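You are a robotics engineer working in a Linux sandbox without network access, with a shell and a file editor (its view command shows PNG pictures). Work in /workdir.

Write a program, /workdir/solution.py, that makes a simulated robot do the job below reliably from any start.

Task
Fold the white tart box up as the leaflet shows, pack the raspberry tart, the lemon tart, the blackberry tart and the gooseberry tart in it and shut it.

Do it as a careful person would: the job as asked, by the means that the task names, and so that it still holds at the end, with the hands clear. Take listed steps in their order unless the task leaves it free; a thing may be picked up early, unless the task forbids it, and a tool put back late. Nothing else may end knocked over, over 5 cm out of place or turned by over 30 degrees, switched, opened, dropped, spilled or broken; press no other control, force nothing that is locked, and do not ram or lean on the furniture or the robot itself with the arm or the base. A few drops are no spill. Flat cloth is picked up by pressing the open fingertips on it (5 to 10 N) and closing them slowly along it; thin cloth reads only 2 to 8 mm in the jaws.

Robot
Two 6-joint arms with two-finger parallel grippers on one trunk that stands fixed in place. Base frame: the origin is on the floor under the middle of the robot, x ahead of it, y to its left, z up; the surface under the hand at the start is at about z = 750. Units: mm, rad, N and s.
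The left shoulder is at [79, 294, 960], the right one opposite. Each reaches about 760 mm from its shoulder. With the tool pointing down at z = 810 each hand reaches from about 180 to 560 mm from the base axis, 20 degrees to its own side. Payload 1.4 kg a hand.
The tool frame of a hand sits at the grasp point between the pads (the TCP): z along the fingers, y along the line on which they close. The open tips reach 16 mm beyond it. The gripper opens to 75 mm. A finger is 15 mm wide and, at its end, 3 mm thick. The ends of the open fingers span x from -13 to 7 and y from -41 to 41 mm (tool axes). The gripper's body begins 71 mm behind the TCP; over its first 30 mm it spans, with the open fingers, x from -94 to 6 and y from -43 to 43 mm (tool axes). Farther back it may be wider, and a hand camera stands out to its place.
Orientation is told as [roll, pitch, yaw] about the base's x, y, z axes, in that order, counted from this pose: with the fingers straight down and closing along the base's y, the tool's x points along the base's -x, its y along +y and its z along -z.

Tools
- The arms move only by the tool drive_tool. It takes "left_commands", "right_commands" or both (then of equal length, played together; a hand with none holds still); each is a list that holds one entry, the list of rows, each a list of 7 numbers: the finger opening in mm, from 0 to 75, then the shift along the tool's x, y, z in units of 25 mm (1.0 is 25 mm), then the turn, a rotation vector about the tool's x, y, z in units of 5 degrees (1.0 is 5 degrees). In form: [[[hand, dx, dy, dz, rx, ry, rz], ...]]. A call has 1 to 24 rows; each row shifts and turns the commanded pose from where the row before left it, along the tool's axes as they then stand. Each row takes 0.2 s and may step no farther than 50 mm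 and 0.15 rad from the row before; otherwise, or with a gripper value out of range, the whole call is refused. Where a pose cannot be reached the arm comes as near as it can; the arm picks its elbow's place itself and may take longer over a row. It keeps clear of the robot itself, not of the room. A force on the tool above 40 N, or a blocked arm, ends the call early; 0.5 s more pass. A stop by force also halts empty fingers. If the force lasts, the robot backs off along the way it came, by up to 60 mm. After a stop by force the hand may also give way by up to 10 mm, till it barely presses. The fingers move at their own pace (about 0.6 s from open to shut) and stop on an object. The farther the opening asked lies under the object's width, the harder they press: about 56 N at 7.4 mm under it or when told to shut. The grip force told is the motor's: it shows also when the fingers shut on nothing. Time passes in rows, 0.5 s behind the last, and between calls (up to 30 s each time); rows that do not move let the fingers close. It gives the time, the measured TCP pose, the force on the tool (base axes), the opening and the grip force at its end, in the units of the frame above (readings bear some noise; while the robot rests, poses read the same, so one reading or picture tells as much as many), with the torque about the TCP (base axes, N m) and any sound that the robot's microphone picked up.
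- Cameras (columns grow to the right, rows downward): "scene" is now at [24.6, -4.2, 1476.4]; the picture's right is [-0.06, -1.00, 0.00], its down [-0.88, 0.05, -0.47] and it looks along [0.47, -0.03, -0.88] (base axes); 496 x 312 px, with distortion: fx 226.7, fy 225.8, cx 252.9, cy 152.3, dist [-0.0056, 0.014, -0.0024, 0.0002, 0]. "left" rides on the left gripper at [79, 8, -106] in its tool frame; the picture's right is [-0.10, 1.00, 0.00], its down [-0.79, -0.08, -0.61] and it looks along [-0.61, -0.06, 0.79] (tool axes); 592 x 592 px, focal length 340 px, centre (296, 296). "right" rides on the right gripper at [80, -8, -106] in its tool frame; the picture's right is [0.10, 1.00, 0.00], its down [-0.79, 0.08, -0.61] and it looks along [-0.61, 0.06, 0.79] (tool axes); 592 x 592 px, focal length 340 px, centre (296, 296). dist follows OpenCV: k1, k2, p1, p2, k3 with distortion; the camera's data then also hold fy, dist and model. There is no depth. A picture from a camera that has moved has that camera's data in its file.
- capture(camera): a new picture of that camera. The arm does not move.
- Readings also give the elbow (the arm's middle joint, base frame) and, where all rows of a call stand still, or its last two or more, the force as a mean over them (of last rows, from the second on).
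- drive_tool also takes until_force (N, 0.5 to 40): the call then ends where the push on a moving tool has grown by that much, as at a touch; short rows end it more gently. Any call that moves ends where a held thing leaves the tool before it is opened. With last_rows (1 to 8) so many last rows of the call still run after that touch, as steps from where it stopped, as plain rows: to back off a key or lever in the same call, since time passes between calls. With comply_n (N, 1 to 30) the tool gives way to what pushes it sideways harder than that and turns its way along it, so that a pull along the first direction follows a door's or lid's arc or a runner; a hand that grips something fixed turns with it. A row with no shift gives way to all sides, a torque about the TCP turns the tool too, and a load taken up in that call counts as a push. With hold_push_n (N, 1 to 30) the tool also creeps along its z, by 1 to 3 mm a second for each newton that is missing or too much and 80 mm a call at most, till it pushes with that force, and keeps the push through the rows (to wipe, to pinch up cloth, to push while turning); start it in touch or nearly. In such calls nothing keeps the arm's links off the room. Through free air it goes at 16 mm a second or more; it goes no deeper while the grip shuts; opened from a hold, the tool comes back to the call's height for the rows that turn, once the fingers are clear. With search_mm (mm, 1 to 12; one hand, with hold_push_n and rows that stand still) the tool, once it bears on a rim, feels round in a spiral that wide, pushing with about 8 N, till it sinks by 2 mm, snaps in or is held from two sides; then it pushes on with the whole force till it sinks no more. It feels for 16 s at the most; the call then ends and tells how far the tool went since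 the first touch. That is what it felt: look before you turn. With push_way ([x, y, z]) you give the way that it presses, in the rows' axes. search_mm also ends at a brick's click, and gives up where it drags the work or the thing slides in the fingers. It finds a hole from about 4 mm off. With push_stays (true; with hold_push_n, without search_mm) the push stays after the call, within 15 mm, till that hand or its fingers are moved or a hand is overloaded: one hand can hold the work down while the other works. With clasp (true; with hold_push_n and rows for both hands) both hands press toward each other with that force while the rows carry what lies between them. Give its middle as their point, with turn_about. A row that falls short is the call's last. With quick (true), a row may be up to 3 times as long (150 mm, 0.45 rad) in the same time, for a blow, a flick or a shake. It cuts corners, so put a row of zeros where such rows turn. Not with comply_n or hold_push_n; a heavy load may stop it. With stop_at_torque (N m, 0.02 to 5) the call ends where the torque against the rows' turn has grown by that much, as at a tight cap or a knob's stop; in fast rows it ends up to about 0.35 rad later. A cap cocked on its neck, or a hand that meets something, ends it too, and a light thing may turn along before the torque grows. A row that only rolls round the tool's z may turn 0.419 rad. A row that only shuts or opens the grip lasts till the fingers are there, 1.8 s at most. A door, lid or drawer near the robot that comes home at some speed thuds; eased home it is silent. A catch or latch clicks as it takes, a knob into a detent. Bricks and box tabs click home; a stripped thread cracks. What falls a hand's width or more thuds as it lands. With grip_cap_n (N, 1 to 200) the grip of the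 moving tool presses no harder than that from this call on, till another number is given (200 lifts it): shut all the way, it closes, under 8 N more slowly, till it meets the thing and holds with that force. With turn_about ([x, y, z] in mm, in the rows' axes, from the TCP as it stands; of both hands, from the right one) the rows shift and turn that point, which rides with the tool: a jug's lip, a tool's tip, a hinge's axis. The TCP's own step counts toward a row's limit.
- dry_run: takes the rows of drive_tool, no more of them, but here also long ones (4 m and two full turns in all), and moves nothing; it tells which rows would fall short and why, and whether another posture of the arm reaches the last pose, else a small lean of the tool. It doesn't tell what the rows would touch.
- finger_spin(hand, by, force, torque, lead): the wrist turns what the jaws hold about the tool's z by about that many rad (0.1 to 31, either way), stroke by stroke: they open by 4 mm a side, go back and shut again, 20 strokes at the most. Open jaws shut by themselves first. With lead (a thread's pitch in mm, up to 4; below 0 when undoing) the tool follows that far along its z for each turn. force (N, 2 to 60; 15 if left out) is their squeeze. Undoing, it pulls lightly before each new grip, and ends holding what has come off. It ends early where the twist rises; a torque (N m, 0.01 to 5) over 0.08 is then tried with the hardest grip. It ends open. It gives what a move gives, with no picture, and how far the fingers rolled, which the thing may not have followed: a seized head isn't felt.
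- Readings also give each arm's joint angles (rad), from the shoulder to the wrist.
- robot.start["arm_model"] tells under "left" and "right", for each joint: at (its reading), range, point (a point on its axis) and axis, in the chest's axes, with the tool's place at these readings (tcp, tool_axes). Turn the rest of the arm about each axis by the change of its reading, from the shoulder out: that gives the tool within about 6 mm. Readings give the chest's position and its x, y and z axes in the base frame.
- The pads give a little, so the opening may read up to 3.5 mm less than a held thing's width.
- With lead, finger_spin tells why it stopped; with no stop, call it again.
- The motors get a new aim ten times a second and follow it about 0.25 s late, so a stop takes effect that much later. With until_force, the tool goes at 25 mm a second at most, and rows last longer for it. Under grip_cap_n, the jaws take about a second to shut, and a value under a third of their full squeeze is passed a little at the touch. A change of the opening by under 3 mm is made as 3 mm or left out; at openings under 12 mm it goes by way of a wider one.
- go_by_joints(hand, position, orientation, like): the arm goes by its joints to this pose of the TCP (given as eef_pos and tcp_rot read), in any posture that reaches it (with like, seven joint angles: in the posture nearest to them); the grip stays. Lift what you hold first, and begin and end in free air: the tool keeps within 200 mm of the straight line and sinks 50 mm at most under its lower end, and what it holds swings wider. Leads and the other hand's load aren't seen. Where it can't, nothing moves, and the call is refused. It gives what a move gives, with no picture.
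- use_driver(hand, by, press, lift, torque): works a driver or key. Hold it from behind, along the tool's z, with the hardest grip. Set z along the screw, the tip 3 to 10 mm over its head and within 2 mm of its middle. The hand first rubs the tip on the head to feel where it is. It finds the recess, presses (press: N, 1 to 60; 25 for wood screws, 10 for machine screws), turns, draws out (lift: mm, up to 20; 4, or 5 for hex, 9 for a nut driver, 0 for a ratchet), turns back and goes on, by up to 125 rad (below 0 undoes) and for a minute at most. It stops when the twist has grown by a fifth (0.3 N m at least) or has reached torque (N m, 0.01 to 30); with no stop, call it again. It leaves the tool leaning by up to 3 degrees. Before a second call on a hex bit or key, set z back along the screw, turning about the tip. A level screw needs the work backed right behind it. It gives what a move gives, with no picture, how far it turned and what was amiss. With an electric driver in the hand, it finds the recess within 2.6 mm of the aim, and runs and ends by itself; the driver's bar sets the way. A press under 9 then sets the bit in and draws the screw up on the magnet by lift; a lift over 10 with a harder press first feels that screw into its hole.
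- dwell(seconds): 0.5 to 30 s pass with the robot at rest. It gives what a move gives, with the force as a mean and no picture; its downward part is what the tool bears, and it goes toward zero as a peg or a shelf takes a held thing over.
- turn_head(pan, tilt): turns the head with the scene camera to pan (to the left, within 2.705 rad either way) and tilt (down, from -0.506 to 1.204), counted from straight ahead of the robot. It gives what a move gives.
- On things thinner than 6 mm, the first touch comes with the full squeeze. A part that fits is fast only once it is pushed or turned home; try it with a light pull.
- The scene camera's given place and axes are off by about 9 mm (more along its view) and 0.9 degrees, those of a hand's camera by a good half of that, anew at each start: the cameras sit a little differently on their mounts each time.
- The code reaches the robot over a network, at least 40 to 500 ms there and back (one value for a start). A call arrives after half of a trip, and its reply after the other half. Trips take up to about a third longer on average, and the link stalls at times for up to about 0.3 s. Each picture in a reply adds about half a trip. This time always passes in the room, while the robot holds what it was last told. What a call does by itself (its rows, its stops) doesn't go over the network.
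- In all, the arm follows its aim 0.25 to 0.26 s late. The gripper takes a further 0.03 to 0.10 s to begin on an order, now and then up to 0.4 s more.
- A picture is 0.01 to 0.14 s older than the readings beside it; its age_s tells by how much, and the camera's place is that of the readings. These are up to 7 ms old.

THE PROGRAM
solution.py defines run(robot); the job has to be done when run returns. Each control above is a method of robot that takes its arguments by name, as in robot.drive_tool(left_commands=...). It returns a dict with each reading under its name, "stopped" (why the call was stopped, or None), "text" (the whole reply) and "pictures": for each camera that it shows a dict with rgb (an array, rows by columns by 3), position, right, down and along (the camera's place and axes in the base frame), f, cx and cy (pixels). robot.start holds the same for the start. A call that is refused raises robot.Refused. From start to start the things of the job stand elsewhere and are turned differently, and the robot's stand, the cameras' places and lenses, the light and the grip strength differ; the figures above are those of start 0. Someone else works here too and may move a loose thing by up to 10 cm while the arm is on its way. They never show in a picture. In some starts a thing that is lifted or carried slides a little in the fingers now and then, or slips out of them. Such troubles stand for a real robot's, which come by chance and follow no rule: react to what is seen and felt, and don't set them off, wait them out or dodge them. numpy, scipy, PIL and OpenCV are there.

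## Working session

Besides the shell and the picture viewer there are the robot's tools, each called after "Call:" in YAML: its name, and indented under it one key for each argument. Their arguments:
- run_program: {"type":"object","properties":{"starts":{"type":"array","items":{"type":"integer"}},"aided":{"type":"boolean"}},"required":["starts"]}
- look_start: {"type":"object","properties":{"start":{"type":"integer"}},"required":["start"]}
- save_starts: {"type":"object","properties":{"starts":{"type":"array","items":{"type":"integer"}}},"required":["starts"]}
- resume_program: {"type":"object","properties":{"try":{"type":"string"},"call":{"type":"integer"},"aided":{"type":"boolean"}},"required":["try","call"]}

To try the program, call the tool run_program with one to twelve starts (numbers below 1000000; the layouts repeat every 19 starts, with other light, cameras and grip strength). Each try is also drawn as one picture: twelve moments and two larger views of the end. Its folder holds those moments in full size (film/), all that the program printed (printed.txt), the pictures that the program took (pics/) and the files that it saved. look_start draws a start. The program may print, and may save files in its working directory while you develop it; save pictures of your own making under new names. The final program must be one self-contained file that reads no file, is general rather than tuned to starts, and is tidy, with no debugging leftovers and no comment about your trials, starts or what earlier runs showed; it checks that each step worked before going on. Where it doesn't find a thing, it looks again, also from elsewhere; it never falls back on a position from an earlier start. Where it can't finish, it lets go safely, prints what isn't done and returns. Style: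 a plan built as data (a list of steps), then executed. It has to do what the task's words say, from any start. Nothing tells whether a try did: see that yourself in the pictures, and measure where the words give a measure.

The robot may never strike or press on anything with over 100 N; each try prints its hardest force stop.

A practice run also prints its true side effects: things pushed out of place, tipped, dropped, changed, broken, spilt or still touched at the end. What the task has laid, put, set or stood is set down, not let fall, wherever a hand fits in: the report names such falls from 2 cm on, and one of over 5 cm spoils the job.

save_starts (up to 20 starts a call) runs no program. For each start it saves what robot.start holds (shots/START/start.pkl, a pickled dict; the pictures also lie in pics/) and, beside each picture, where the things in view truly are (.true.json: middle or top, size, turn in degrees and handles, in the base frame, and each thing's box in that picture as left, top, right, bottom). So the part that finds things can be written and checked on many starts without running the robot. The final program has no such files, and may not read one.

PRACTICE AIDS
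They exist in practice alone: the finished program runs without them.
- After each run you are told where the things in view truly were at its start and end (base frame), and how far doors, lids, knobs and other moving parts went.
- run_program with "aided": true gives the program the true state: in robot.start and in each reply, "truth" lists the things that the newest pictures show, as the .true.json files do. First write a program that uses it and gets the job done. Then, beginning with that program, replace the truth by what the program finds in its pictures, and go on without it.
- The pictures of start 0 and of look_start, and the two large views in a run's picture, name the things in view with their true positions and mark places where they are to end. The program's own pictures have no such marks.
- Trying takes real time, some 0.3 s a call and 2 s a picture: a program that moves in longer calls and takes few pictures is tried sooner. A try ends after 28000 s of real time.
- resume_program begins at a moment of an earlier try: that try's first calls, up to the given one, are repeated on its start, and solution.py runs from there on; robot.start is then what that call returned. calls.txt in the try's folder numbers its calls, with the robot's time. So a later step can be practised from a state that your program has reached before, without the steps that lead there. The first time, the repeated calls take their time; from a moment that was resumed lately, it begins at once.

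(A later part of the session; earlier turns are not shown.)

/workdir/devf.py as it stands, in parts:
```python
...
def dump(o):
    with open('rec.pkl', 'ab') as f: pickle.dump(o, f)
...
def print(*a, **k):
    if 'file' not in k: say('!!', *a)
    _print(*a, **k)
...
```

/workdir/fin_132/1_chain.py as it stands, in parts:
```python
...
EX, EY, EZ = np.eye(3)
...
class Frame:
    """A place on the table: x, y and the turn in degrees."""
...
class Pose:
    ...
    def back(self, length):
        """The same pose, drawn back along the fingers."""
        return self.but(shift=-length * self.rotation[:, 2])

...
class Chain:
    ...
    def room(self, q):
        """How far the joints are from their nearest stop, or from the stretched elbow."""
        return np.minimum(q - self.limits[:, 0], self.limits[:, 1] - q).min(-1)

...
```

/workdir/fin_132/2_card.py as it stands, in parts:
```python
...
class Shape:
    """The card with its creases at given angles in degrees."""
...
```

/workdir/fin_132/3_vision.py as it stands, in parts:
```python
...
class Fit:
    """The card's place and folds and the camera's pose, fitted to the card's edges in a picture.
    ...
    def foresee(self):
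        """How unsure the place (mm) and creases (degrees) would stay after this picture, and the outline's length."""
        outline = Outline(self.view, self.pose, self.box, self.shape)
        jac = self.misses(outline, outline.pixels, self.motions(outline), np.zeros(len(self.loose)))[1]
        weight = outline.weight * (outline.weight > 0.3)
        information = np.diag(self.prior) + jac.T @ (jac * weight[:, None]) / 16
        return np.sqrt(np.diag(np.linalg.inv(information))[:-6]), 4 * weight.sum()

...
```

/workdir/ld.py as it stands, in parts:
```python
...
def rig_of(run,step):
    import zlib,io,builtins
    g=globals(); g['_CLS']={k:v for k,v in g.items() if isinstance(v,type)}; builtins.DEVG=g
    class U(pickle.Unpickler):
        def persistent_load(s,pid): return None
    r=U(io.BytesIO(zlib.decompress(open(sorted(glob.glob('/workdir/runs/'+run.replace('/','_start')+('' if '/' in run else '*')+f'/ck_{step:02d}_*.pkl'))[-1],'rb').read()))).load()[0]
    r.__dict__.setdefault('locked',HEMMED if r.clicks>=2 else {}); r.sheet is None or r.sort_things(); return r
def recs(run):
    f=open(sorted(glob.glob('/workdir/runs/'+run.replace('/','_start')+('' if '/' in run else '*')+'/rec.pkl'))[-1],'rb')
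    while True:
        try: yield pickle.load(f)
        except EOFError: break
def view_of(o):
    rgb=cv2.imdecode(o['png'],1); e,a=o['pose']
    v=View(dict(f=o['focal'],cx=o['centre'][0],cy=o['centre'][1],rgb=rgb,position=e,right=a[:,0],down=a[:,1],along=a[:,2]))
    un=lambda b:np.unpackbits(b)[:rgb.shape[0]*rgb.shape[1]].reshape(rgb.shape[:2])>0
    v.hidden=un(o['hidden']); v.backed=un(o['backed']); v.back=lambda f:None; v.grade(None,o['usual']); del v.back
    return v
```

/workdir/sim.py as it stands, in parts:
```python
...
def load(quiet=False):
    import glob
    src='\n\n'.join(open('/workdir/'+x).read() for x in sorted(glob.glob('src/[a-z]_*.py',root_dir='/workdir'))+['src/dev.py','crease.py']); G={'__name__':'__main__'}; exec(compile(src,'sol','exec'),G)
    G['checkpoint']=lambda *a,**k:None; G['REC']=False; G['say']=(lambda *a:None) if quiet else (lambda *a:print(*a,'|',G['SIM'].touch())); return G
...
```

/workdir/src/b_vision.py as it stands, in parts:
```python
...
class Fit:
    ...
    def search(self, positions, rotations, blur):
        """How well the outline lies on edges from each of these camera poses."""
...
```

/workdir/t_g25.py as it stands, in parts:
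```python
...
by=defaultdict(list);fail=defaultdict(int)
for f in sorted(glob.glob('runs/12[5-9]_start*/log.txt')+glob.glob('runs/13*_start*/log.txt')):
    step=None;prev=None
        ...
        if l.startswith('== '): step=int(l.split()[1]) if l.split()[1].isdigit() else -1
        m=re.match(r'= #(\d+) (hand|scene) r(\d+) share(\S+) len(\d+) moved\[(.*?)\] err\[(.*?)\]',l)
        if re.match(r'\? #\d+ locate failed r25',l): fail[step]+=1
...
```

```bash
cd /workdir && cat > t_dg.py <<'EOF'
exec(open('ld.py').read())
import re
rows=[]
for d in sorted(glob.glob('runs/13[12]_*')):
    run=d[5:].replace('_start','/'); log=open(d+'/log.txt').read(); last=None; rigs={}
    for o in recs(run):
        if o['control']=='view': last=o
        elif o['control']=='locate' and tuple(o['args'][:2])==(25,6) and last['camera']!='scene' and last['step']<16:
            m=re.search(rf"^[=?] #{o['n']} (.*)$",log,re.M)
            if not m: continue
            if last['step'] not in rigs: rigs[last['step']]=rig_of(run,last['step'])
            rig=rigs[last['step']]; v=view_of(last); box=Frame(*last['box']); sh=Shape(last['angles']); ds=[]
            e,a=v.pose
            for rise in (0,40,80):
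                w=copy(v); w.pose=(e+rise*EZ,a); w.back(rig.room.is_wood); w.dark=w.hidden
                db,ln=Fit(w,box,sh,[30,30,8],{}).foresee(); ds.append(db[2:].sum()+db[:2].sum()/4+1500/(ln+1))
            mv=re.search(r'moved\[(.*?)\]',m[1]); mv=np.hypot(*map(int,mv[1].split(',')[:2])) if mv else -1
            rows.append((ds[0],ds[1],ds[2],last['step'],mv,run,o['n']))
pickle.dump(rows,open('dg.pkl','wb'))
EOF
python3 t_dg.py; python3 - <<'EOF'
import pickle,numpy as np
R=sorted(pickle.load(open('/workdir/dg.pkl','rb')))
A=np.array([r[:5] for r in R])
for lo,hi in ((0,2),(2,3),(3,4),(4,5),(5,7),(7,10),(10,1e9)):
    m=(A[:,0]>=lo)&(A[:,0]<hi); print(lo,hi,m.sum(),'failed',(A[m,4]<0).sum(),'moved>14',(A[m,4]>14).sum(), 'steps',np.unique(A[m,3]).astype(int))
for r in R:
    if r[0]>4.5 or r[4]<0 or r[4]>14: print('%.1f %.1f %.1f step%d moved%.0f %s #%d'%r)
EOF
```

```text
0 2 0 failed 0 moved>14 0 steps []
2 3 0 failed 0 moved>14 0 steps []
3 4 0 failed 0 moved>14 0 steps []
4 5 0 failed 0 moved>14 0 steps []
5 7 213 failed 1 moved>14 1 steps [ 3  4  6  9 10 11 12 13 14 15]
7 10 385 failed 2 moved>14 6 steps [ 2  3  4  5  6  8  9 10 11 12 13 14 15]
10 1000000000.0 78 failed 5 moved>14 4 steps [ 2  3  6  8  9 12 13 14]
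5.9 5.6 5.5 step4 moved1 132/148 #185
5.9 5.8 5.6 step10 moved5 132/149 #382
6.0 5.7 5.6 step10 moved6 131/103 #383
6.0 5.8 5.7 step10 moved9 131/102 #317
6.0 5.9 5.8 step13 moved1 131/103 #445
6.0 5.9 6.1 step11 moved5 131/119 #333
6.0 5.9 5.8 step4 moved2 132/137 #288
6.0 5.6 5.4 step4 moved1 132/149 #233
6.0 5.9 5.9 step4 moved1 131/114 #158
6.0 5.9 5.9 step4 moved5 131/102 #179
6.0 5.6 5.4 step4 moved0 131/110 #169
6.0 5.6 5.5 step4 moved4 131/111 #169
6.1 5.7 5.5 step4 moved4 131/119 #152
6.1 5.9 6.0 step11 moved3 131/115 #350
6.1 5.7 5.5 step4 moved4 131/97 #158
6.1 5.8 5.9 step11 moved2 132/137 #458
6.1 6.0 5.9 step4 moved2 131/130 #196
6.1 6.0 5.9 step4 moved2 132/148 #195
6.1 6.0 5.9 step4 moved4 132/149 #243
6.1 6.1 6.3 step11 moved5 132/147 #310
6.1 6.0 6.3 step12 moved5 132/139 #340
6.1 6.0 6.2 step4 moved3 131/102 #189
6.1 5.7 5.5 step4 moved1 131/114 #148
6.2 5.7 5.5 step4 moved3 131/130 #186
6.2 6.1 6.2 step13 moved5 132/150 #362
6.2 5.7 5.6 step4 moved2 132/132 #198
6.2 6.0 6.0 step10 moved5 132/133 #285
6.2 6.0 6.2 step4 moved4 131/114 #168
6.2 5.9 5.8 step13 moved3 131/114 #357
6.2 6.0 5.9 step4 moved6 132/135 #164
6.2 5.8 5.6 step4 moved7 131/107 #142
6.2 5.8 5.6 step4 moved1 132/147 #136
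6.2 6.0 5.9 step4 moved5 131/97 #168
6.2 6.0 5.9 step4 moved3 132/141 #184
6.2 6.0 5.9 step13 moved1 131/119 #372
6.2 6.1 6.1 step13 moved3 131/107 #351
6.2 5.8 5.6 step10 moved10 132/148 #341
6.2 6.0 6.0 step4 moved2 131/103 #229
6.2 6.1 6.3 step11 moved4 132/133 #308
6.2 5.7 5.5 step4 moved3 131/102 #169
6.2 6.1 6.2 step4 moved3 132/133 #157
6.2 5.9 5.8 step4 moved1 132/133 #147
6.2 6.1 5.9 step4 moved6 131/115 #186
6.2 5.7 5.6 step4 moved4 132/133 #137
6.2 6.0 5.9 step4 moved2 131/111 #179
6.2 6.2 6.1 step12 moved3 131/97 #351
6.2 5.7 5.5 step4 moved2 132/135 #154
6.2 5.9 5.6 step10 moved6 132/135 #300
6.2 6.1 6.1 step4 moved0 131/130 #206
6.3 6.2 6.1 step12 moved4 131/103 #426
6.3 6.0 5.9 step4 moved6 131/119 #162
6.3 6.2 6.0 step4 moved4 131/102 #156
6.3 5.8 5.5 step4 moved5 131/115 #176
6.3 6.2 6.3 step12 moved6 131/107 #333
6.3 5.8 5.6 step4 moved4 132/141 #174
6.3 6.3 6.2 step12 moved2 132/143 #486
6.3 5.9 5.6 step4 moved0 132/145 #152
6.3 6.1 6.1 step4 moved2 131/113 #276
6.3 6.0 5.8 step12 moved3 131/98 #340
6.3 6.0 5.9 step4 moved5 131/113 #266
6.3 6.3 6.1 step4 moved2 132/141 #160
6.3 6.2 6.3 step12 moved4 131/98 #350
6.3 6.2 6.3 step11 moved6 132/139 #329
6.3 6.1 6.0 step4 moved2 131/110 #179
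6.3 6.2 6.1 step12 moved3 132/147 #331
6.3 6.2 6.1 step4 moved2 132/135 #174
6.3 6.2 6.2 step4 moved9 132/137 #265
6.3 6.3 6.5 step11 moved4 132/150 #325
6.3 6.2 6.3 step11 moved6 131/98 #329
6.3 5.8 5.6 step4 moved2 131/113 #256
6.3 6.3 6.2 step4 moved4 131/103 #207
6.3 6.3 6.2 step4 moved1 132/141 #150
6.3 6.1 6.1 step4 moved3 131/119 #172
6.3 6.2 6.4 step11 moved10 131/103 #405
6.3 6.1 5.9 step10 moved9 132/147 #287
6.3 6.2 6.1 step12 moved2 131/114 #339
6.3 6.1 6.5 step10 moved7 131/130 #348
6.3 6.1 6.1 step4 moved2 132/149 #253
6.4 6.3 6.5 step11 moved4 131/107 #313
6.4 6.3 6.2 step12 moved5 132/150 #345
6.4 5.9 5.8 step13 moved4 132/148 #404
6.4 6.3 6.2 step4 moved-1 131/103 #217
6.4 6.3 6.3 step4 moved4 132/147 #156
6.4 6.2 6.1 step12 moved4 132/133 #328
6.4 6.6 6.5 step12 moved5 132/150 #336
6.4 6.7 6.6 step10 moved4 131/111 #315
6.4 6.3 6.3 step10 moved3 132/141 #351
6.4 6.1 6.2 step4 moved1 131/111 #189
6.4 6.2 6.3 step11 moved3 131/113 #427
6.4 6.1 5.7 step10 moved5 132/145 #306
6.4 6.1 6.1 step4 moved4 131/115 #196
6.4 6.3 6.3 step11 moved6 131/110 #342
6.4 6.4 6.6 step12 moved1 131/113 #448
6.4 5.8 5.5 step4 moved2 132/137 #278
6.4 6.3 6.3 step4 moved3 132/143 #304
6.4 6.2 6.3 step11 moved5 131/114 #318
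6.4 6.3 6.3 step11 moved4 132/143 #466
6.4 6.3 6.4 step11 moved6 132/148 #364
6.4 6.3 6.3 step4 moved2 132/137 #298
6.4 6.4 6.5 step11 moved4 131/97 #330
6.4 6.2 6.2 step4 moved3 132/148 #171
6.4 6.0 5.9 step4 moved7 132/147 #146
6.4 5.7 5.6 step4 moved4 131/98 #162
6.4 6.2 6.2 step12 moved1 132/137 #478
6.4 5.9 5.6 step4 moved2 132/143 #284
6.5 6.4 6.3 step12 moved1 131/102 #361
6.5 6.3 6.3 step4 moved9 131/103 #239
6.5 6.1 6.0 step4 moved3 132/150 #155
6.5 6.2 6.1 step12 moved1 131/119 #354
6.5 6.2 6.3 step4 moved3 131/97 #178
6.5 6.3 6.2 step4 moved5 132/148 #205
6.5 6.3 6.4 step4 moved4 131/98 #182
6.5 6.5 6.0 step13 moved6 132/149 #445
6.5 6.3 6.1 step4 moved3 132/143 #262
6.5 6.4 6.4 step11 moved8 132/149 #405
6.5 6.3 5.9 step10 moved4 132/137 #435
6.5 6.2 6.0 step4 moved5 132/139 #154
6.5 5.9 5.9 step13 moved11 132/137 #495
6.5 6.5 6.3 step12 moved2 132/148 #385
6.5 6.2 6.1 step4 moved3 132/143 #271
6.6 6.5 6.4 step12 moved4 132/132 #421
6.6 6.9 7.1 step14 moved4 132/137 #521
6.6 6.7 6.7 step10 moved4 132/137 #446
6.6 6.2 6.3 step12 moved3 132/145 #350
6.6 6.1 5.9 step4 moved3 132/132 #208
6.6 6.6 6.6 step4 moved2 132/139 #164
6.6 6.5 6.3 step12 moved6 132/139 #350
6.6 6.4 6.1 step13 moved4 131/130 #411
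6.6 6.4 6.3 step4 moved1 132/149 #219
6.6 6.4 6.3 step4 moved4 132/132 #218
6.6 6.2 6.2 step4 moved9 131/107 #152
6.6 6.5 6.4 step4 moved5 132/139 #140
6.6 6.0 5.9 step13 moved3 131/97 #368
6.6 6.5 6.6 step11 moved6 132/135 #330
6.6 6.3 6.2 step4 moved3 132/145 #162
6.7 6.5 6.3 step4 moved2 131/110 #155
6.7 6.5 6.7 step11 moved5 131/111 #337
6.7 6.5 6.1 step4 moved2 132/143 #294
6.7 6.2 6.0 step4 moved5 132/141 #209
6.7 6.5 6.4 step12 moved1 132/143 #477
6.7 6.5 6.3 step4 moved4 132/141 #141
6.7 6.4 6.4 step4 moved2 131/119 #138
6.7 6.3 5.9 step4 moved5 131/98 #172
6.7 6.6 6.5 step11 moved10 131/130 #370
6.7 6.8 6.6 step3 moved4 132/135 #127
6.7 6.1 5.8 step10 moved6 131/97 #307
6.7 6.0 5.9 step13 moved4 132/135 #369
6.7 6.5 6.4 step4 moved3 131/110 #189
6.7 6.4 6.3 step13 moved14 131/111 #380
6.7 6.6 6.2 step13 moved5 131/115 #389
6.7 6.1 6.0 step13 moved4 131/98 #368
6.7 6.6 6.6 step3 moved4 131/114 #123
6.7 6.5 6.5 step3 moved1 132/137 #91
6.7 6.2 6.1 step13 moved3 131/110 #381
6.7 6.6 6.7 step3 moved5 132/148 #159
6.7 6.1 6.0 step4 moved1 131/98 #149
6.8 6.5 6.2 step4 moved2 132/132 #185
6.8 6.6 6.5 step4 moved2 132/150 #165
6.8 6.1 6.0 step13 moved3 131/102 #378
6.8 6.5 6.1 step9 moved9 131/114 #275
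6.8 6.1 5.9 step13 moved4 132/147 #349
6.8 6.8 6.6 step3 moved4 132/147 #76
6.8 6.6 6.2 step6 moved1 131/119 #216
6.8 6.5 6.4 step4 moved4 132/135 #140
6.8 6.7 6.4 step12 moved2 132/149 #426
6.8 6.3 6.0 step3 moved10 132/143 #190
6.8 6.2 6.3 step13 moved4 132/139 #369
6.8 6.5 6.4 step11 moved14 132/141 #373
6.8 6.6 6.7 step11 moved4 131/102 #340
6.8 6.5 6.3 step4 moved3 131/114 #135
6.8 6.7 6.8 step3 moved6 131/119 #125
6.8 6.5 6.6 step4 moved4 132/150 #175
6.8 6.6 6.5 step4 moved2 132/150 #124
6.8 6.6 6.4 step9 moved7 132/137 #406
6.8 6.6 6.1 step9 moved10 131/103 #362
6.8 6.2 6.2 step13 moved5 132/143 #505
6.8 6.4 6.5 step10 moved1 132/150 #313
6.8 6.9 6.8 step10 moved2 131/119 #321
6.8 6.6 6.7 step11 moved5 132/145 #329
6.8 6.2 6.5 step12 moved5 131/110 #353
6.8 6.6 6.1 step9 moved9 131/119 #279
6.8 6.1 6.2 step13 moved4 132/133 #345
6.8 6.6 6.4 step4 moved4 132/143 #253
6.8 6.6 6.5 step3 moved3 131/119 #101
6.8 6.7 6.8 step4 moved3 132/145 #172
6.8 6.7 6.7 step3 moved3 132/133 #111
6.8 6.6 6.5 step12 moved1 131/115 #371
6.9 6.6 6.4 step4 moved3 131/107 #129
6.9 6.7 6.7 step3 moved2 131/130 #160
6.9 6.6 6.2 step12 moved3 132/141 #404
6.9 6.6 6.5 step3 moved4 131/119 #115
6.9 7.3 7.3 step9 moved2 131/113 #383
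6.9 6.2 6.2 step12 moved2 132/135 #351
6.9 6.6 6.4 step4 moved3 132/133 #124
6.9 6.5 6.4 step4 moved1 131/111 #155
6.9 6.6 6.3 step9 moved7 132/135 #280
6.9 6.6 6.4 step4 moved4 131/97 #145
6.9 7.2 7.5 step14 moved7 131/114 #374
6.9 6.9 6.8 step3 moved4 131/97 #132
6.9 6.5 6.4 step3 moved7 131/114 #85
6.9 6.8 6.8 step3 moved2 131/110 #142
6.9 6.6 6.2 step9 moved5 131/107 #270
6.9 6.6 6.4 step4 moved3 131/115 #162
6.9 6.6 6.7 step15 moved3 131/113 #519
7.0 6.7 6.4 step10 moved4 132/132 #378
7.0 6.9 6.8 step3 moved3 131/111 #132
7.0 6.3 6.3 step12 moved7 132/148 #375
7.0 6.7 7.0 step4 moved8 131/107 #162
7.0 6.8 6.7 step4 moved4 132/141 #194
7.0 7.0 6.7 step10 moved3 132/147 #297
7.0 6.9 6.6 step9 moved9 131/98 #286
7.0 6.7 6.3 step9 moved8 131/97 #287
7.0 6.8 6.5 step3 moved8 131/115 #137
7.0 6.8 6.7 step10 moved1 132/133 #296
7.0 6.5 6.4 step4 moved2 132/145 #138
7.0 6.9 6.8 step3 moved2 132/150 #111
7.0 6.7 6.3 step6 moved7 131/111 #234
7.0 6.8 6.6 step10 moved11 131/115 #327
7.1 6.8 6.5 step3 moved1 131/103 #127
7.1 7.2 7.9 step12 moved3 131/107 #324
7.1 6.9 6.8 step3 moved2 131/111 #143
7.1 6.5 6.5 step3 moved1 131/114 #113
7.1 6.6 6.5 step3 moved4 131/114 #99
7.1 6.9 6.5 step9 moved7 132/133 #264
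7.1 6.7 6.6 step4 moved3 131/130 #172
7.1 7.4 7.4 step4 moved5 132/150 #133
7.1 6.7 6.7 step3 moved5 131/97 #90
7.1 7.2 7.5 step14 moved12 131/103 #463
7.1 6.3 5.9 step10 moved10 132/139 #306
7.1 6.6 6.4 step4 moved2 132/147 #122
7.1 6.8 6.5 step9 moved7 132/145 #286
7.1 6.8 6.8 step3 moved4 131/98 #136
7.1 7.4 7.3 step10 moved5 132/135 #318
7.1 6.9 7.0 step4 moved7 132/141 #222
7.1 6.6 6.1 step6 moved4 131/114 #212
7.1 6.9 6.8 step3 moved3 131/130 #149
7.1 7.4 7.4 step4 moved2 132/150 #142
7.1 6.6 6.1 step6 moved3 131/103 #298
7.1 7.1 6.5 step15 moved0 131/130 #443
7.1 7.2 6.8 step2 moved3 131/119 #36
7.1 6.9 6.8 step3 moved2 131/103 #194
7.1 6.3 6.1 step6 moved2 132/149 #299
7.1 6.6 6.2 step6 moved6 132/133 #201
7.2 6.7 6.7 step3 moved2 131/97 #106
7.2 7.3 6.8 step12 moved4 131/115 #361
7.2 6.9 6.9 step2 moved1 131/130 #37
7.2 7.0 7.0 step3 moved7 131/113 #230
7.2 7.0 6.8 step10 moved1 131/98 #317
7.2 6.9 6.9 step3 moved1 132/147 #110
7.2 7.3 7.0 step2 moved1 132/148 #78
7.2 7.2 7.4 step10 moved0 132/145 #317
7.2 7.0 7.3 step10 moved3 131/107 #301
7.2 6.9 6.6 step9 moved8 132/150 #283
7.2 7.2 7.0 step2 moved4 132/137 #78
7.2 7.0 6.7 step3 moved8 131/102 #134
7.2 6.9 6.8 step3 moved6 132/143 #241
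7.2 6.6 6.8 step10 moved4 131/113 #415
7.2 7.0 6.5 step9 moved6 132/143 #423
7.2 6.8 6.7 step3 moved2 132/150 #101
7.2 6.8 6.5 step3 moved2 131/103 #157
7.2 6.9 6.8 step3 moved4 132/132 #173
7.2 7.3 7.1 step2 moved2 132/139 #76
7.2 6.9 6.5 step3 moved1 131/103 #141
7.2 7.0 6.9 step3 moved6 131/103 #183
7.2 6.8 6.7 step3 moved3 131/98 #109
7.2 7.3 7.3 step2 moved4 131/119 #64
7.2 7.2 7.0 step10 moved9 131/115 #338
7.2 6.7 6.5 step3 moved7 132/133 #87
7.2 7.2 6.9 step10 moved1 132/143 #454
7.2 6.7 6.7 step2 moved4 132/143 #50
7.3 6.9 6.9 step3 moved7 132/139 #128
7.3 7.0 6.5 step9 moved5 131/130 #328
7.3 6.6 6.3 step6 moved4 131/130 #251
7.3 7.4 7.4 step3 moved2 132/143 #103
7.3 6.7 6.6 step3 moved3 131/97 #122
7.3 6.9 6.8 step3 moved4 132/141 #129
7.3 6.4 6.5 step12 moved3 131/113 #467
7.3 6.6 6.2 step6 moved5 131/102 #234
7.3 7.2 6.9 step2 moved3 131/119 #50
7.3 7.1 7.0 step10 moved3 131/114 #306
7.3 7.5 7.4 step2 moved4 131/119 #79
7.3 6.8 6.6 step3 moved4 132/148 #149
7.3 6.7 6.9 step10 moved4 131/110 #319
7.3 6.8 6.5 step9 moved9 132/147 #265
7.3 6.8 6.6 step3 moved2 131/98 #95
7.3 7.1 7.4 step10 moved1 131/97 #318
7.3 7.0 6.6 step9 moved9 132/148 #311
7.3 6.8 6.7 step3 moved3 132/149 #207
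7.3 6.9 6.8 step2 moved2 131/102 #36
7.3 7.2 6.9 step2 moved2 131/103 #35
7.4 6.8 6.6 step3 moved4 132/141 #76
7.4 7.0 6.6 step3 moved4 131/103 #173
7.4 7.6 7.6 step14 moved9 132/133 #364
7.4 7.2 7.0 step3 moved8 131/115 #147
7.4 7.3 7.4 step10 moved25 132/135 #310
7.4 7.1 6.6 step9 moved5 132/139 #285
7.4 7.2 7.1 step3 moved2 132/145 #125
7.4 6.9 6.4 step9 moved8 132/149 #362
7.4 6.4 6.4 step3 moved5 132/150 #87
7.4 6.7 6.7 step2 moved6 132/143 #36
7.4 6.9 6.4 step6 moved9 132/141 #266
7.4 6.7 6.6 step3 moved2 132/133 #101
7.4 6.5 6.1 step3 moved3 131/102 #110
7.4 6.3 6.3 step13 moved4 132/145 #368
7.4 7.3 7.1 step2 moved3 131/114 #49
7.4 6.9 6.9 step2 moved3 132/148 #37
7.4 6.3 6.3 step3 moved4 132/135 #87
7.4 7.0 6.9 step2 moved1 131/107 #49
7.4 7.3 7.1 step2 moved0 131/114 #35
7.4 6.8 6.8 step13 moved1 132/141 #442
7.5 6.8 6.5 step6 moved0 132/147 #201
7.5 7.4 6.9 step2 moved2 131/103 #51
7.5 7.0 6.7 step3 moved4 131/107 #75
7.5 7.2 7.1 step2 moved6 131/103 #69
7.5 6.9 6.5 step6 moved6 131/97 #224
7.5 8.1 7.8 step14 moved6 131/119 #391
7.5 6.9 6.6 step3 moved6 132/141 #105
7.5 7.0 6.4 step15 moved2 132/148 #435
7.5 7.3 7.1 step3 moved11 131/107 #114
7.5 7.3 6.5 step12 moved1 132/132 #412
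7.5 7.1 6.6 step6 moved5 131/110 #234
7.5 6.8 6.7 step10 moved6 131/107 #290
7.5 6.5 6.7 step2 moved1 132/143 #65
7.5 6.8 6.6 step6 moved3 132/145 #217
7.5 7.0 6.7 step3 moved1 132/132 #165
7.5 6.9 6.8 step2 moved1 132/139 #51
7.5 6.8 6.6 step3 moved6 132/141 #91
7.5 6.9 6.9 step2 moved3 132/148 #53
7.5 6.8 6.6 step3 moved6 131/130 #139
7.5 7.4 7.4 step4 moved3 132/139 #180
7.5 6.9 6.9 step2 moved0 132/139 #66
7.5 6.9 6.6 step3 moved7 132/141 #119
7.5 6.8 6.6 step3 moved1 131/130 #93
7.5 6.7 6.2 step12 moved9 131/119 #344
7.5 7.3 7.3 step2 moved3 131/114 #63
7.5 7.2 7.0 step10 moved8 131/103 #393
7.5 7.3 7.2 step2 moved2 131/107 #59
7.6 7.4 7.2 step2 moved1 131/110 #79
7.6 6.8 6.2 step9 moved10 131/102 #297
7.6 7.3 6.9 step3 moved2 131/98 #86
7.6 6.8 6.4 step6 moved5 132/135 #220
7.6 6.8 6.7 step2 moved1 132/139 #35
7.6 6.9 6.3 step9 moved5 131/111 #294
7.6 6.6 6.2 step3 moved5 132/148 #91
7.6 6.8 6.6 step2 moved3 131/98 #35
7.6 7.2 7.1 step10 moved15 131/114 #295
7.6 7.5 7.7 step15 moved6 132/135 #409
7.6 7.4 7.2 step2 moved1 132/145 #73
7.6 7.6 7.1 step11 moved1 132/132 #401
7.6 6.7 6.6 step6 moved6 131/113 #322
7.6 6.9 7.1 step2 moved1 131/130 #51
7.6 6.9 6.6 step6 moved7 131/115 #241
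7.6 7.1 7.2 step10 moved8 131/102 #328
7.6 6.9 6.6 step3 moved4 131/130 #107
7.6 6.9 6.7 step3 moved5 132/139 #118
7.6 8.1 9.2 step12 moved7 131/102 #351
7.6 6.9 6.8 step3 moved4 132/139 #89
7.7 7.3 7.2 step2 moved1 132/147 #36
7.7 7.4 7.1 step2 moved4 131/111 #53
7.7 6.4 6.5 step3 moved1 132/135 #103
7.7 7.5 7.4 step3 moved3 131/102 #144
7.7 7.9 8.1 step2 moved1 132/143 #91
7.7 7.3 6.9 step2 moved3 131/107 #35
7.7 7.4 7.2 step2 moved3 132/147 #61
7.7 7.1 7.0 step4 moved1 132/148 #221
7.7 6.5 6.5 step3 moved3 132/135 #117
7.7 7.0 6.8 step2 moved3 131/102 #68
7.7 7.7 7.1 step10 moved4 131/98 #307
7.7 7.6 7.6 step14 moved4 132/149 #462
7.7 7.3 7.3 step2 moved2 131/111 #37
7.7 7.2 7.3 step14 moved12 132/139 #387
7.7 6.9 6.9 step2 moved4 131/102 #52
7.7 7.4 7.4 step5 moved2 132/148 #235
7.8 7.1 6.8 step3 moved6 131/111 #91
7.8 6.9 6.6 step3 moved3 131/130 #123
7.8 7.9 7.8 step2 moved2 131/130 #80
7.8 8.0 8.1 step4 moved3 131/113 #242
7.8 6.8 6.5 step3 moved4 132/149 #168
7.8 7.2 6.6 step6 moved5 132/148 #250
7.8 8.0 8.0 step2 moved2 132/149 #111
7.8 7.1 6.7 step3 moved4 131/107 #90
7.8 7.1 6.7 step3 moved4 131/111 #107
7.8 6.7 6.3 step3 moved5 131/102 #124
7.8 7.2 7.4 step2 moved1 131/130 #70
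7.8 6.8 6.5 step3 moved4 132/149 #139
7.8 7.1 6.4 step3 moved7 131/110 #92
7.8 6.7 6.6 step3 moved4 132/149 #182
7.8 7.6 7.6 step2 moved1 131/114 #73
7.8 7.4 7.2 step2 moved2 131/110 #53
7.8 6.9 6.6 step3 moved0 132/149 #124
7.8 7.1 6.6 step3 moved2 131/107 #104
7.9 7.0 7.0 step2 moved3 132/148 #68
7.9 7.2 7.0 step10 moved7 132/148 #352
7.9 7.1 7.0 step4 moved2 131/119 #187
7.9 7.1 6.7 step9 moved8 131/110 #298
7.9 6.8 6.9 step2 moved1 132/149 #37
7.9 7.1 6.7 step3 moved2 132/143 #112
7.9 6.9 6.6 step3 moved5 132/139 #103
7.9 7.5 7.1 step6 moved5 132/143 #349
7.9 7.3 7.2 step2 moved4 131/110 #37
7.9 7.4 7.0 step6 moved3 131/107 #207
7.9 10.3 9.4 step10 moved4 132/150 #303
7.9 7.2 7.0 step2 moved2 131/102 #86
7.9 7.5 7.2 step2 moved1 131/97 #78
7.9 7.7 8.0 step3 moved4 132/132 #107
7.9 7.0 6.9 step2 moved5 132/135 #36
7.9 7.1 6.7 step3 moved5 132/143 #127
7.9 6.7 6.3 step3 moved4 132/148 #106
7.9 6.8 6.6 step3 moved4 132/149 #197
7.9 7.8 7.8 step2 moved2 131/111 #68
7.9 6.8 6.6 step3 moved2 132/149 #153
7.9 7.0 6.5 step10 moved6 131/113 #405
7.9 7.5 7.5 step5 moved3 132/132 #273
7.9 7.0 6.7 step2 moved3 132/137 #68
7.9 6.9 6.9 step2 moved3 132/149 #67
7.9 7.2 7.1 step4 moved2 132/132 #258
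8.0 6.1 6.1 step8 moved3 131/119 #265
8.0 7.3 7.1 step4 moved2 131/110 #205
8.0 7.6 7.4 step2 moved1 132/133 #75
8.0 7.0 6.7 step3 moved6 132/143 #159
8.0 7.7 7.3 step5 moved8 131/103 #283
8.0 7.8 7.4 step14 moved7 132/150 #379
8.0 6.9 6.9 step2 moved1 132/149 #52
8.0 7.5 7.5 step2 moved4 131/98 #73
8.0 7.1 6.7 step3 moved4 131/111 #122
8.0 7.2 7.1 step4 moved5 131/103 #254
8.0 7.2 7.0 step2 moved5 131/97 #37
8.0 7.3 7.6 step2 moved1 132/143 #81
8.0 7.6 7.4 step5 moved6 131/103 #268
8.0 7.0 7.2 step2 moved1 132/149 #83
8.0 7.0 7.0 step2 moved9 131/97 #52
8.0 7.5 7.4 step5 moved4 131/110 #219
8.0 7.1 6.7 step3 moved6 132/143 #174
8.0 9.0 9.5 step12 moved3 131/114 #329
8.0 7.5 7.3 step2 moved4 131/110 #69
8.0 7.7 7.4 step2 moved3 132/135 #75
8.0 7.0 7.5 step2 moved6 132/150 #75
8.0 7.1 6.8 step3 moved7 132/143 #215
8.0 7.8 7.8 step12 moved10 131/111 #348
8.0 7.1 6.7 step3 moved4 132/143 #143
8.0 7.4 7.5 step2 moved4 132/149 #101
8.1 7.3 7.1 step4 moved1 132/150 #190
8.1 7.3 7.1 step2 moved3 132/147 #51
8.1 7.4 7.1 step10 moved7 132/141 #361
8.1 7.6 7.6 step5 moved5 132/141 #251
8.1 6.8 6.4 step3 moved3 132/148 #134
8.1 7.1 6.9 step3 moved2 132/147 #85
8.1 7.7 7.6 step3 moved4 132/137 #253
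8.1 7.0 6.9 step2 moved2 131/98 #49
8.1 6.8 6.3 step3 moved3 132/148 #120
8.1 7.6 7.5 step5 moved7 131/119 #201
8.1 8.8 9.8 step12 moved4 131/103 #416
8.1 7.2 7.1 step4 moved4 131/107 #177
8.1 7.1 7.0 step2 moved5 131/97 #68
8.1 7.7 7.5 step2 moved2 132/133 #35
8.1 6.6 5.7 step3 moved4 132/132 #116
8.2 7.2 6.9 step3 moved4 132/143 #199
8.2 7.6 7.7 step5 moved8 131/98 #211
8.2 7.7 7.1 step6 moved9 131/98 #226
8.2 8.0 7.4 step12 moved27 132/141 #384
8.2 6.9 6.7 step2 moved5 131/102 #98
8.2 7.3 6.8 step10 moved7 132/139 #317
8.2 7.2 6.7 step3 moved2 132/145 #101
8.2 7.5 7.1 step4 moved3 132/145 #187
8.2 7.1 7.0 step4 moved4 131/130 #221
8.2 6.8 6.6 step3 moved7 132/143 #231
8.2 7.5 7.3 step4 moved4 132/141 #237
8.2 7.2 6.8 step3 moved3 132/147 #99
8.2 7.3 7.2 step2 moved1 132/145 #35
8.3 7.7 7.4 step2 moved4 132/133 #49
8.3 7.1 7.0 step12 moved6 131/111 #360
8.3 8.3 8.5 step2 moved1 132/141 #35
8.3 7.6 7.6 step5 moved6 132/149 #283
8.3 7.5 7.6 step5 moved4 131/130 #236
8.3 7.6 6.4 step3 moved1 132/132 #125
8.3 7.4 7.0 step3 moved2 132/145 #86
8.3 7.7 7.7 step5 moved7 131/114 #197
8.3 7.5 7.0 step4 moved1 132/147 #171
8.3 6.0 5.8 step8 moved2 132/148 #297
8.3 7.4 7.5 step5 moved5 132/139 #209
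8.3 7.4 6.7 step15 moved-1 131/110 #419
8.3 7.6 7.0 step4 moved5 131/114 #183
8.3 7.2 6.8 step3 moved2 132/145 #115
8.3 6.8 6.7 step2 moved6 132/135 #50
8.3 8.0 8.0 step9 moved4 132/132 #367
8.3 7.5 7.1 step2 moved2 132/132 #37
8.3 7.7 7.8 step5 moved6 131/113 #305
8.3 7.2 6.4 step3 moved1 131/110 #132
8.3 7.2 7.1 step2 moved0 131/98 #63
8.4 8.1 8.5 step2 moved1 131/111 #78
8.4 7.6 7.6 step5 moved7 131/111 #218
8.4 8.0 8.0 step10 moved10 131/111 #325
8.4 7.5 7.1 step4 moved-1 132/132 #234
8.4 6.8 6.4 step4 moved3 132/132 #245
8.4 6.2 5.9 step8 moved3 131/103 #347
8.4 7.6 7.7 step5 moved7 131/107 #192
8.4 7.2 6.4 step3 moved3 131/115 #98
8.4 7.5 7.6 step5 moved4 132/150 #204
8.4 7.2 6.4 step3 moved3 131/110 #106
8.4 6.9 6.5 step2 moved4 131/103 #86
8.4 7.2 6.9 step2 moved1 132/145 #49
8.4 7.3 7.0 step15 moved5 132/149 #476
8.4 7.8 7.7 step14 moved31 132/137 #513
8.4 8.2 8.2 step9 moved6 131/113 #393
8.5 8.0 7.1 step9 moved6 131/115 #306
8.5 7.2 5.9 step3 moved5 131/113 #170
8.5 7.3 7.2 step2 moved3 131/113 #113
8.5 7.6 7.7 step10 moved5 132/149 #393
8.5 7.6 7.7 step5 moved4 132/133 #186
8.5 7.8 7.7 step5 moved6 131/102 #218
8.5 7.6 7.6 step5 moved7 132/143 #333
8.5 6.9 7.0 step2 moved7 132/135 #65
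8.5 8.2 8.2 step2 moved4 131/119 #89
8.5 7.5 7.4 step4 moved0 132/149 #268
8.5 7.2 6.4 step3 moved2 131/110 #120
8.5 7.6 7.7 step5 moved5 132/137 #328
8.6 8.1 8.2 step2 moved4 131/113 #157
8.6 7.7 6.7 step6 moved6 132/139 #224
8.6 7.6 7.7 step5 moved5 131/97 #208
8.6 8.1 8.3 step12 moved7 132/141 #393
8.6 7.2 7.2 step10 moved6 131/110 #330
8.6 7.3 6.9 step13 moved11 132/141 #433
8.6 7.5 7.1 step4 moved1 132/139 #195
8.6 7.3 7.0 step9 moved5 132/141 #331
8.7 7.3 6.9 step15 moved7 132/143 #536
8.7 7.7 7.6 step5 moved5 132/147 #186
8.7 7.7 6.9 step3 moved2 132/132 #155
8.7 7.8 5.9 step12 moved14 132/135 #341
8.7 9.6 9.3 step14 moved27 131/110 #406
8.7 7.8 7.5 step4 moved2 131/102 #204
8.7 7.8 7.4 step2 moved3 132/133 #65
8.7 7.3 7.2 step2 moved3 131/115 #38
8.7 7.0 6.8 step2 moved3 131/115 #85
8.7 7.5 7.1 step12 moved1 131/110 #363
8.7 7.7 7.8 step5 moved11 132/145 #202
8.7 6.9 6.1 step8 moved4 131/111 #280
8.7 7.4 6.8 step6 moved2 132/132 #289
8.7 7.9 7.1 step4 moved5 131/98 #197
8.7 7.8 7.7 step5 moved6 131/115 #225
8.7 7.0 6.6 step3 moved6 132/137 #117
8.7 7.7 7.9 step10 moved7 131/130 #358
8.8 7.2 7.0 step2 moved1 132/145 #63
8.8 7.3 7.0 step15 moved2 132/150 #393
8.8 8.2 8.0 step2 moved7 131/103 #115
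8.8 7.7 7.7 step5 moved7 132/135 #204
8.8 7.5 7.1 step6 moved3 132/137 #343
8.8 7.7 7.4 step4 moved4 132/135 #189
8.8 7.1 6.5 step2 moved1 131/103 #103
8.8 7.0 7.2 step3 moved5 132/137 #207
8.8 6.5 6.0 step8 moved2 131/107 #256
8.8 7.0 6.6 step3 moved6 132/137 #132
8.8 7.4 7.1 step15 moved4 131/98 #400
8.9 7.7 7.5 step4 moved4 132/143 #319
8.9 6.9 6.4 step10 moved5 132/132 #388
8.9 7.2 7.0 step3 moved6 132/137 #192
8.9 7.0 6.8 step3 moved5 132/137 #161
8.9 7.0 6.9 step3 moved4 132/137 #147
8.9 7.1 6.8 step3 moved5 132/137 #176
8.9 7.5 7.1 step4 moved6 132/133 #172
8.9 7.4 7.3 step2 moved3 131/115 #53
8.9 7.0 6.9 step3 moved5 132/137 #101
8.9 7.7 7.1 step2 moved2 132/132 #52
8.9 7.7 7.5 step4 moved3 131/111 #204
8.9 7.8 7.2 step4 moved4 132/137 #313
8.9 8.8 8.8 step12 moved3 132/137 #469
8.9 7.9 7.4 step9 moved7 132/132 #357
9.0 7.2 6.6 step3 moved3 131/115 #113
9.0 8.4 8.7 step2 moved2 132/141 #51
9.0 8.1 7.5 step4 moved3 131/115 #211
9.0 7.6 6.6 step9 moved11 131/119 #288
9.0 6.9 6.1 step8 moved1 132/143 #409
9.0 7.5 7.4 step3 moved1 131/113 #179
9.0 8.3 7.5 step2 moved1 131/113 #37
9.1 7.3 6.5 step3 moved1 131/115 #127
9.1 7.0 7.2 step3 moved5 132/137 #222
9.1 7.8 7.5 step4 moved2 131/97 #193
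9.1 7.5 7.3 step2 moved1 131/115 #72
9.2 7.2 7.2 step3 moved5 132/137 #237
9.2 8.0 6.9 step10 moved9 131/119 #310
9.2 8.0 7.6 step4 moved2 131/113 #291
9.2 7.2 7.2 step12 moved2 131/130 #392
9.2 8.1 7.4 step2 moved4 131/113 #51
9.2 7.5 7.2 step3 moved7 131/113 #194
9.2 6.3 6.0 step8 moved2 131/110 #284
9.2 10.3 11.0 step12 moved4 132/149 #416
9.2 7.4 6.7 step2 moved0 132/137 #37
9.3 6.6 6.1 step8 moved2 132/150 #268
9.3 7.8 6.5 step3 moved2 132/132 #140
9.4 7.3 7.1 step3 moved5 131/113 #220
9.5 7.7 7.2 step2 moved1 132/150 #37
9.5 7.5 7.0 step3 moved7 131/113 #208
9.6 8.1 7.1 step15 moved5 132/147 #390
9.7 7.3 6.9 step10 moved9 132/143 #443
9.7 8.4 7.5 step2 moved3 131/113 #66
9.8 8.4 7.6 step2 moved5 131/113 #97
9.8 8.4 7.6 step2 moved4 131/113 #81
9.8 8.4 7.4 step2 moved4 132/132 #68
9.9 9.6 9.4 step14 moved3 132/147 #377
10.0 9.3 8.4 step12 moved5 132/147 #321
10.0 6.8 6.5 step8 moved2 132/141 #317
10.1 7.4 6.7 step2 moved3 132/137 #52
10.2 9.6 8.2 step2 moved3 131/113 #131
10.2 10.5 10.3 step2 moved1 132/141 #63
10.2 6.4 5.8 step8 moved3 132/149 #348
10.3 6.5 5.9 step8 moved1 131/102 #283
10.3 6.6 6.0 step8 moved7 132/132 #343
10.3 11.0 17.1 step12 moved6 132/145 #340
10.3 6.5 5.9 step8 moved3 131/114 #261
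10.4 9.7 8.6 step14 moved5 131/98 #386
10.4 9.7 9.0 step14 moved13 131/102 #397
10.4 12.1 11.5 step14 moved3 132/145 #386
10.4 8.2 7.5 step2 moved4 132/150 #51
10.5 10.4 9.9 step14 moved5 131/97 #387
10.5 8.8 7.9 step2 moved6 132/132 #84
10.5 6.7 5.9 step8 moved4 132/139 #271
10.5 7.6 6.8 step3 moved2 131/98 #125
10.6 6.9 6.1 step8 moved3 131/98 #272
10.6 9.7 8.4 step2 moved4 131/113 #146
10.6 6.8 6.0 step8 moved2 132/133 #250
10.6 6.6 5.9 step8 moved3 131/130 #314
10.6 10.0 9.8 step14 moved8 131/107 #370
10.7 6.9 5.8 step8 moved3 132/137 #392
10.7 11.6 17.4 step12 moved8 131/130 #381
10.7 6.9 6.0 step8 moved1 131/97 #273
10.8 7.0 6.1 step8 moved2 132/147 #251
10.9 7.1 5.9 step8 moved4 131/113 #369
10.9 6.9 5.8 step8 moved1 132/135 #266
11.0 7.0 6.0 step8 moved1 132/145 #272
11.0 7.0 6.0 step8 moved-1 132/145 #264
11.1 8.3 7.8 step14 moved7 132/143 #522
11.1 9.6 7.7 step6 moved7 132/150 #219
11.2 8.8 7.5 step2 moved2 132/150 #65
11.2 8.4 9.4 step9 moved4 131/119 #298
11.3 7.1 6.0 step8 moved3 131/115 #292
11.3 21.1 19.2 step12 moved11 131/97 #341
11.6 9.6 7.9 step13 moved6 131/113 #486
11.8 9.3 9.4 step14 moved9 131/130 #429
11.8 9.6 8.8 step12 moved7 132/133 #319
12.0 11.3 10.5 step14 moved7 132/148 #422
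12.0 11.0 9.3 step12 moved0 131/113 #438
12.2 13.6 12.5 step14 moved1 132/141 #468
12.4 13.0 13.8 step14 moved11 132/132 #456
12.6 16.6 18.0 step14 moved9 131/113 #504
12.7 12.1 9.9 step13 moved7 132/132 #438
12.7 10.7 11.4 step9 moved36 132/137 #415
13.9 10.0 8.6 step14 moved-1 132/135 #387
13.9 13.7 12.7 step14 moved-1 132/141 #460
14.8 17.9 22.0 step9 moved19 132/148 #321
14.9 15.9 19.7 step9 moved9 132/148 #329
15.9 13.0 13.7 step14 moved-1 132/147 #368
17.2 7.7 6.8 step2 moved1 132/132 #95
19.2 17.0 17.1 step12 moved3 132/141 #415
20.0 18.7 13.4 step14 moved4 131/115 #408
21.0 17.6 12.4 step14 moved16 132/135 #396
22.2 16.8 13.1 step14 moved11 131/111 #399
36.9 34.1 17.7 step14 moved-1 131/110 #398
40.9 37.0 29.0 step9 moved5 132/143 #432
41.2 39.6 32.2 step9 moved15 131/103 #372
44.3 38.0 42.7 step9 moved6 131/98 #296
45.1 39.3 36.9 step9 moved7 131/114 #284
46.8 38.3 36.8 step9 moved9 132/133 #274
48.5 36.2 42.7 step9 moved6 132/139 #295
50.1 53.4 134.0 step9 moved8 131/107 #279
50.7 43.0 42.4 step9 moved8 132/150 #292
53.7 46.6 36.6 step9 moved10 131/102 #306
65.1 41.0 35.2 step9 moved9 131/97 #296
65.5 39.1 34.1 step9 moved4 132/135 #289
68.3 48.6 34.2 step9 moved6 132/137 #423
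68.8 50.2 37.0 step9 moved5 131/130 #337
74.3 39.4 38.7 step9 moved8 132/149 #371
75.1 74.7 48.5 step9 moved10 131/110 #308
77.0 48.5 35.1 step9 moved7 131/115 #316
85.1 44.0 38.7 step9 moved4 131/111 #304
132.0 1523.0 1523.0 step9 moved1 132/141 #340
184.1 54.4 40.5 step9 moved8 132/147 #276
318.5 1523.0 1523.0 step9 moved2 132/145 #295
```

```bash
cd /workdir && sed -n '/^== 3/,/^== 4/p' runs/132_start137/log.txt | grep -E '^(= .*NS=|!|\* choose)' | cut -c1-120 | head -40; echo; sed -n '/^== 3/,/^== 4/p' runs/132_start137/log.txt | sed -n '/#117 /,/#130 /p' | cut -c1-150 | head -30
```

```text
* choose right comfort36 cost0 far side al0 lean0 f1 
* choose right comfort48 cost0 near side al0 lean0 f-1 
= #115 hand r45 share0.77 len784 moved[2,1,1] err[-10,4,0] cam[0,0,-5] NS=1/1 FS=94/88
* choose right comfort49 cost-1 near side al0 lean0 f-1 
= #130 hand r45 share0.80 len796 moved[6,1,1] err[-10,5,1] cam[0,0,-5] NS=10/9 FS=95/88
* choose right comfort48 cost-10 near side al0 lean0 f-1 
= #145 hand r45 share0.76 len704 moved[12,-3,0] err[-11,4,0] cam[0,0,-4] NS=13/12 FS=95/88
* choose right comfort47 cost-13 near side al0 lean0 f-1 
= #159 hand r45 share0.73 len712 moved[16,-5,-1] err[-11,3,0] cam[0,0,-5] NS=13/12 FS=95/88
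* choose right comfort43 cost-13 near side al0 lean0 f-1 
= #174 hand r45 share0.81 len788 moved[16,-4,-1] err[-10,5,0] cam[0,0,-5] NS=13/12 FS=96/88
* choose right comfort39 cost-13 near side al0 lean0 f-1 
= #190 hand r45 share0.83 len788 moved[17,-3,-1] err[-10,4,0] cam[0,0,-5] NS=14/13 FS=96/88
* choose right comfort36 cost-14 near side al0 lean0 f-1 
= #205 hand r45 share0.78 len688 moved[17,1,-1] err[-11,3,1] cam[0,0,-4] NS=14/14 FS=97/88
* choose right comfort31 cost-14 near side al0 lean0 f-1 
= #220 hand r45 share0.81 len720 moved[12,-3,-1] err[-11,2,0] cam[0,0,-4] NS=13/14 FS=97/88
* choose right comfort29 cost-13 near side al0 lean0 f-1 
= #235 hand r45 share0.81 len752 moved[13,0,0] err[-10,3,0] cam[0,0,-4] NS=20/19 FS=97/88
* choose right comfort26 cost-20 near side al0 lean0 f-1 
= #245 hand r45 share0.88 len1036 moved[7,2,1] err[-14,3,1] cam[0,0,-4] NS=54/44 FS=97/88
!! stand the other side up: the side wall does not stay up
= #249 scene r140 share0.97 len1136 moved[-3,0,-1] err[-17,3,0] cam[0,0,0] NS=49/44 FS=96/88
= #251 hand r20 share0.96 len904 moved[4,-2,1] err[-12,0,1] cam[0,0,-1] NS=47/44 FS=94/88
= #263 hand r45 share0.99 len1172 moved[0,-1,1] err[-9,4,1] cam[0,0,-3] NS=86/88 FS=94/88

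= #117 hand r25 share0.96 len348 moved[-5,-3,-1] err[-15,1,-1] cam[0,0,1] FS=94/88
 #118 r g[-104,0,8] e[0,1,-1] w75.0 G0 F[0,-1,4] B[396,-226,-9] FBe-21 FFe-21 FS88
= #119 hand r12 share0.98 len180 moved[1,2,1] err[-15,3,-1] cam[0,0,0] FS=94/88
 #120 r g[-104,0,7] e[0,2,-1] w75.0 G0 F[-2,-2,2] B[396,-226,-9] FBe-21 FFe-21 FS88
 #121 r g[-104,0,7] e[0,1,-1] w75.0 G0 F[0,-1,2] B[396,-226,-9] FBe-21 FFe-21 FS88
 #122 r g[-104,0,2] e[-2,0,0] w74.8 G0 F[1,1,24] B[396,-226,-9] FBe-21 FFe-21 FS88
 #123 r g[-102,0,2] e[-1,1,0] w68.8 G0 F[-3,1,24] B[394,-226,-9] FBe-21 FFe-21 FS88
 #124 r g[-100,0,2] e[-3,0,0] w65.2 G9 F[-6,3,23] B[394,-226,-9] FBe-21 FFe-21 FS88
 #126 r g[-98,0,18] e[15,6,-14] w0.0 G11 F[-3,-2,5] B[393,-223,-9] FBe-21 FFe-21 FS88 NS9
 #127 r g[-103,0,21] e[-5,4,0] w74.6 G0 F[2,2,8] B[398,-227,-10] FBe-21 FFe-21 FS88 NS9
 #128 r g[-104,0,33] e[0,2,0] w75.0 G0 F[3,1,-2] B[398,-227,-10] FBe-21 FFe-21 FS88 NS9
 #129 r g[-137,54,134] e[-2,1,-1] w75.0 G0 F[1,0,-2] B[398,-227,-10] FBe-21 FFe-21 FS88 NS9
= #130 hand r45 share0.80 len796 moved[6,1,1] err[-10,5,1] cam[0,0,-5] NS=10/9 FS=95/88
```

```bash
cd /workdir && for d in runs/13[012]_start*; do echo -n "${d#runs/}: "; sed -n '/^== 2/,/^== 4/p' $d/log.txt | grep -E '^= .* hand .*[NF]S=' | sed -E 's/.*([NF])S=([-0-9]+)\/([-0-9]+).*/\1\3/' | tr '\n' ' '; echo; done
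```

```text
130_start100: F16 F43 F90 N7 N10 F89 F89 F89 F89 F89 F89 F89 F89 F89 F89 F89 
130_start101: F12 F23 F42 F89 F89 F89 F89 F88 F88 F88 F88 F88 
130_start104: N12 N19 N44 N88 F14 F22 F48 F89 
130_start105: F11 F18 F45 F89 F88 F88 F88 F88 F88 F88 F88 F88 
130_start106: F13 F17 F45 F89 N11 N21 N45 N88 
130_start108: F16 F42 F90 F90 F90 F90 F89 F89 F89 F89 F89 
130_start109: F13 F15 F43 F86 N16 F86 F86 F86 F86 
130_start111: F15 F44 F89 F88 F88 F88 F88 F88 F88 F88 
130_start112: N1 N14 N41 N87 F14 F22 F44 F89 F90 
130_start95: N9 N15 N43 N88 F19 F45 F89 
130_start96: F3 F10 F11 F12 F15 F46 F88 N12 N28 N45 N45 N88 
130_start99: F8 F16 F42 F89 N4 N9 N9 F88 F88 F88 F88 F88 F88 F88 F88 F88 F88 F88 F88 F87 F87 F87 F87 F87 F87 F87 N88 
131_start102: F9 F10 F14 F45 F89 N14 N45 N88 
131_start103: F9 F13 F14 F21 F50 F87 F87 F87 F87 F87 F87 F87 F87 F87 F87 F87 F87 F87 F87 
131_start107: F15 F39 F89 N9 N21 F89 F89 N88 
131_start110: F10 F27 F45 F89 F89 F89 F89 F89 F89 F88 F88 F88 N88 
131_start111: F13 F18 F46 F89 F89 F89 F89 F89 F89 F88 F88 F88 F88 F88 
131_start113: F1 F8 F8 F9 F11 F15 F16 F43 F88 N8 N14 N14 N45 N88 
131_start114: N12 N16 N44 N88 F15 F23 F46 F89 
131_start115: F13 F19 F46 F89 N13 N18 F88 F88 N88 
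131_start119: N8 N11 N14 N45 N87 F19 F44 F90 
131_start130: F11 F15 F46 F89 N9 F88 F88 F88 F88 F88 F88 N51 N88 
131_start97: N8 N22 N50 N88 F11 F14 F41 F89 
131_start98: N10 N21 N45 N87 F14 F20 F50 F89 
132_start132: F8 F14 F18 F45 F88 N13 N14 N44 N88 
132_start133: N12 N23 N47 N88 F18 F44 F90 
132_start135: N10 N18 N48 N88 F10 F20 F45 F89 
132_start137: F12 F21 F47 F90 F88 F88 F88 F88 F88 F88 F88 F88 F88 F88 F88 F88 F88 F88 F88 F88 F88 F88 F88 F88 F88 F88 F88 F88 F88 F88 F88 F88 F88 F88 
132_start139: F13 F20 F47 F89 N11 F89 F89 F88 F88 F88 
132_start141: F15 F44 F89 F89 F89 F89 F89 F89 F89 F88 F88 F88 F88 
132_start143: F4 F7 F19 F45 F89 F88 F88 F88 F88 F88 F88 F88 F88 F88 F88 F88 F88 F88 F88 F88 F88 F88 F88 F88 F88 F88 
132_start145: F13 F17 F43 F89 N12 F88 F88 F88 F88 F88 
132_start147: F16 F44 F89 F88 F88 F88 F88 F89 
132_start148: F13 F20 F45 F89 F89 F89 F89 F89 F89 F89 F88 F88 F88 F88 F88 F88 F88 
132_start149: F5 F5 F10 F19 F50 F88 N10 F88 F88 F88 F88 F88 F88 F88 F88 F88 F87 F87 F87 F87 
132_start150: N13 N23 N50 N87 F17 F43 F89 
```

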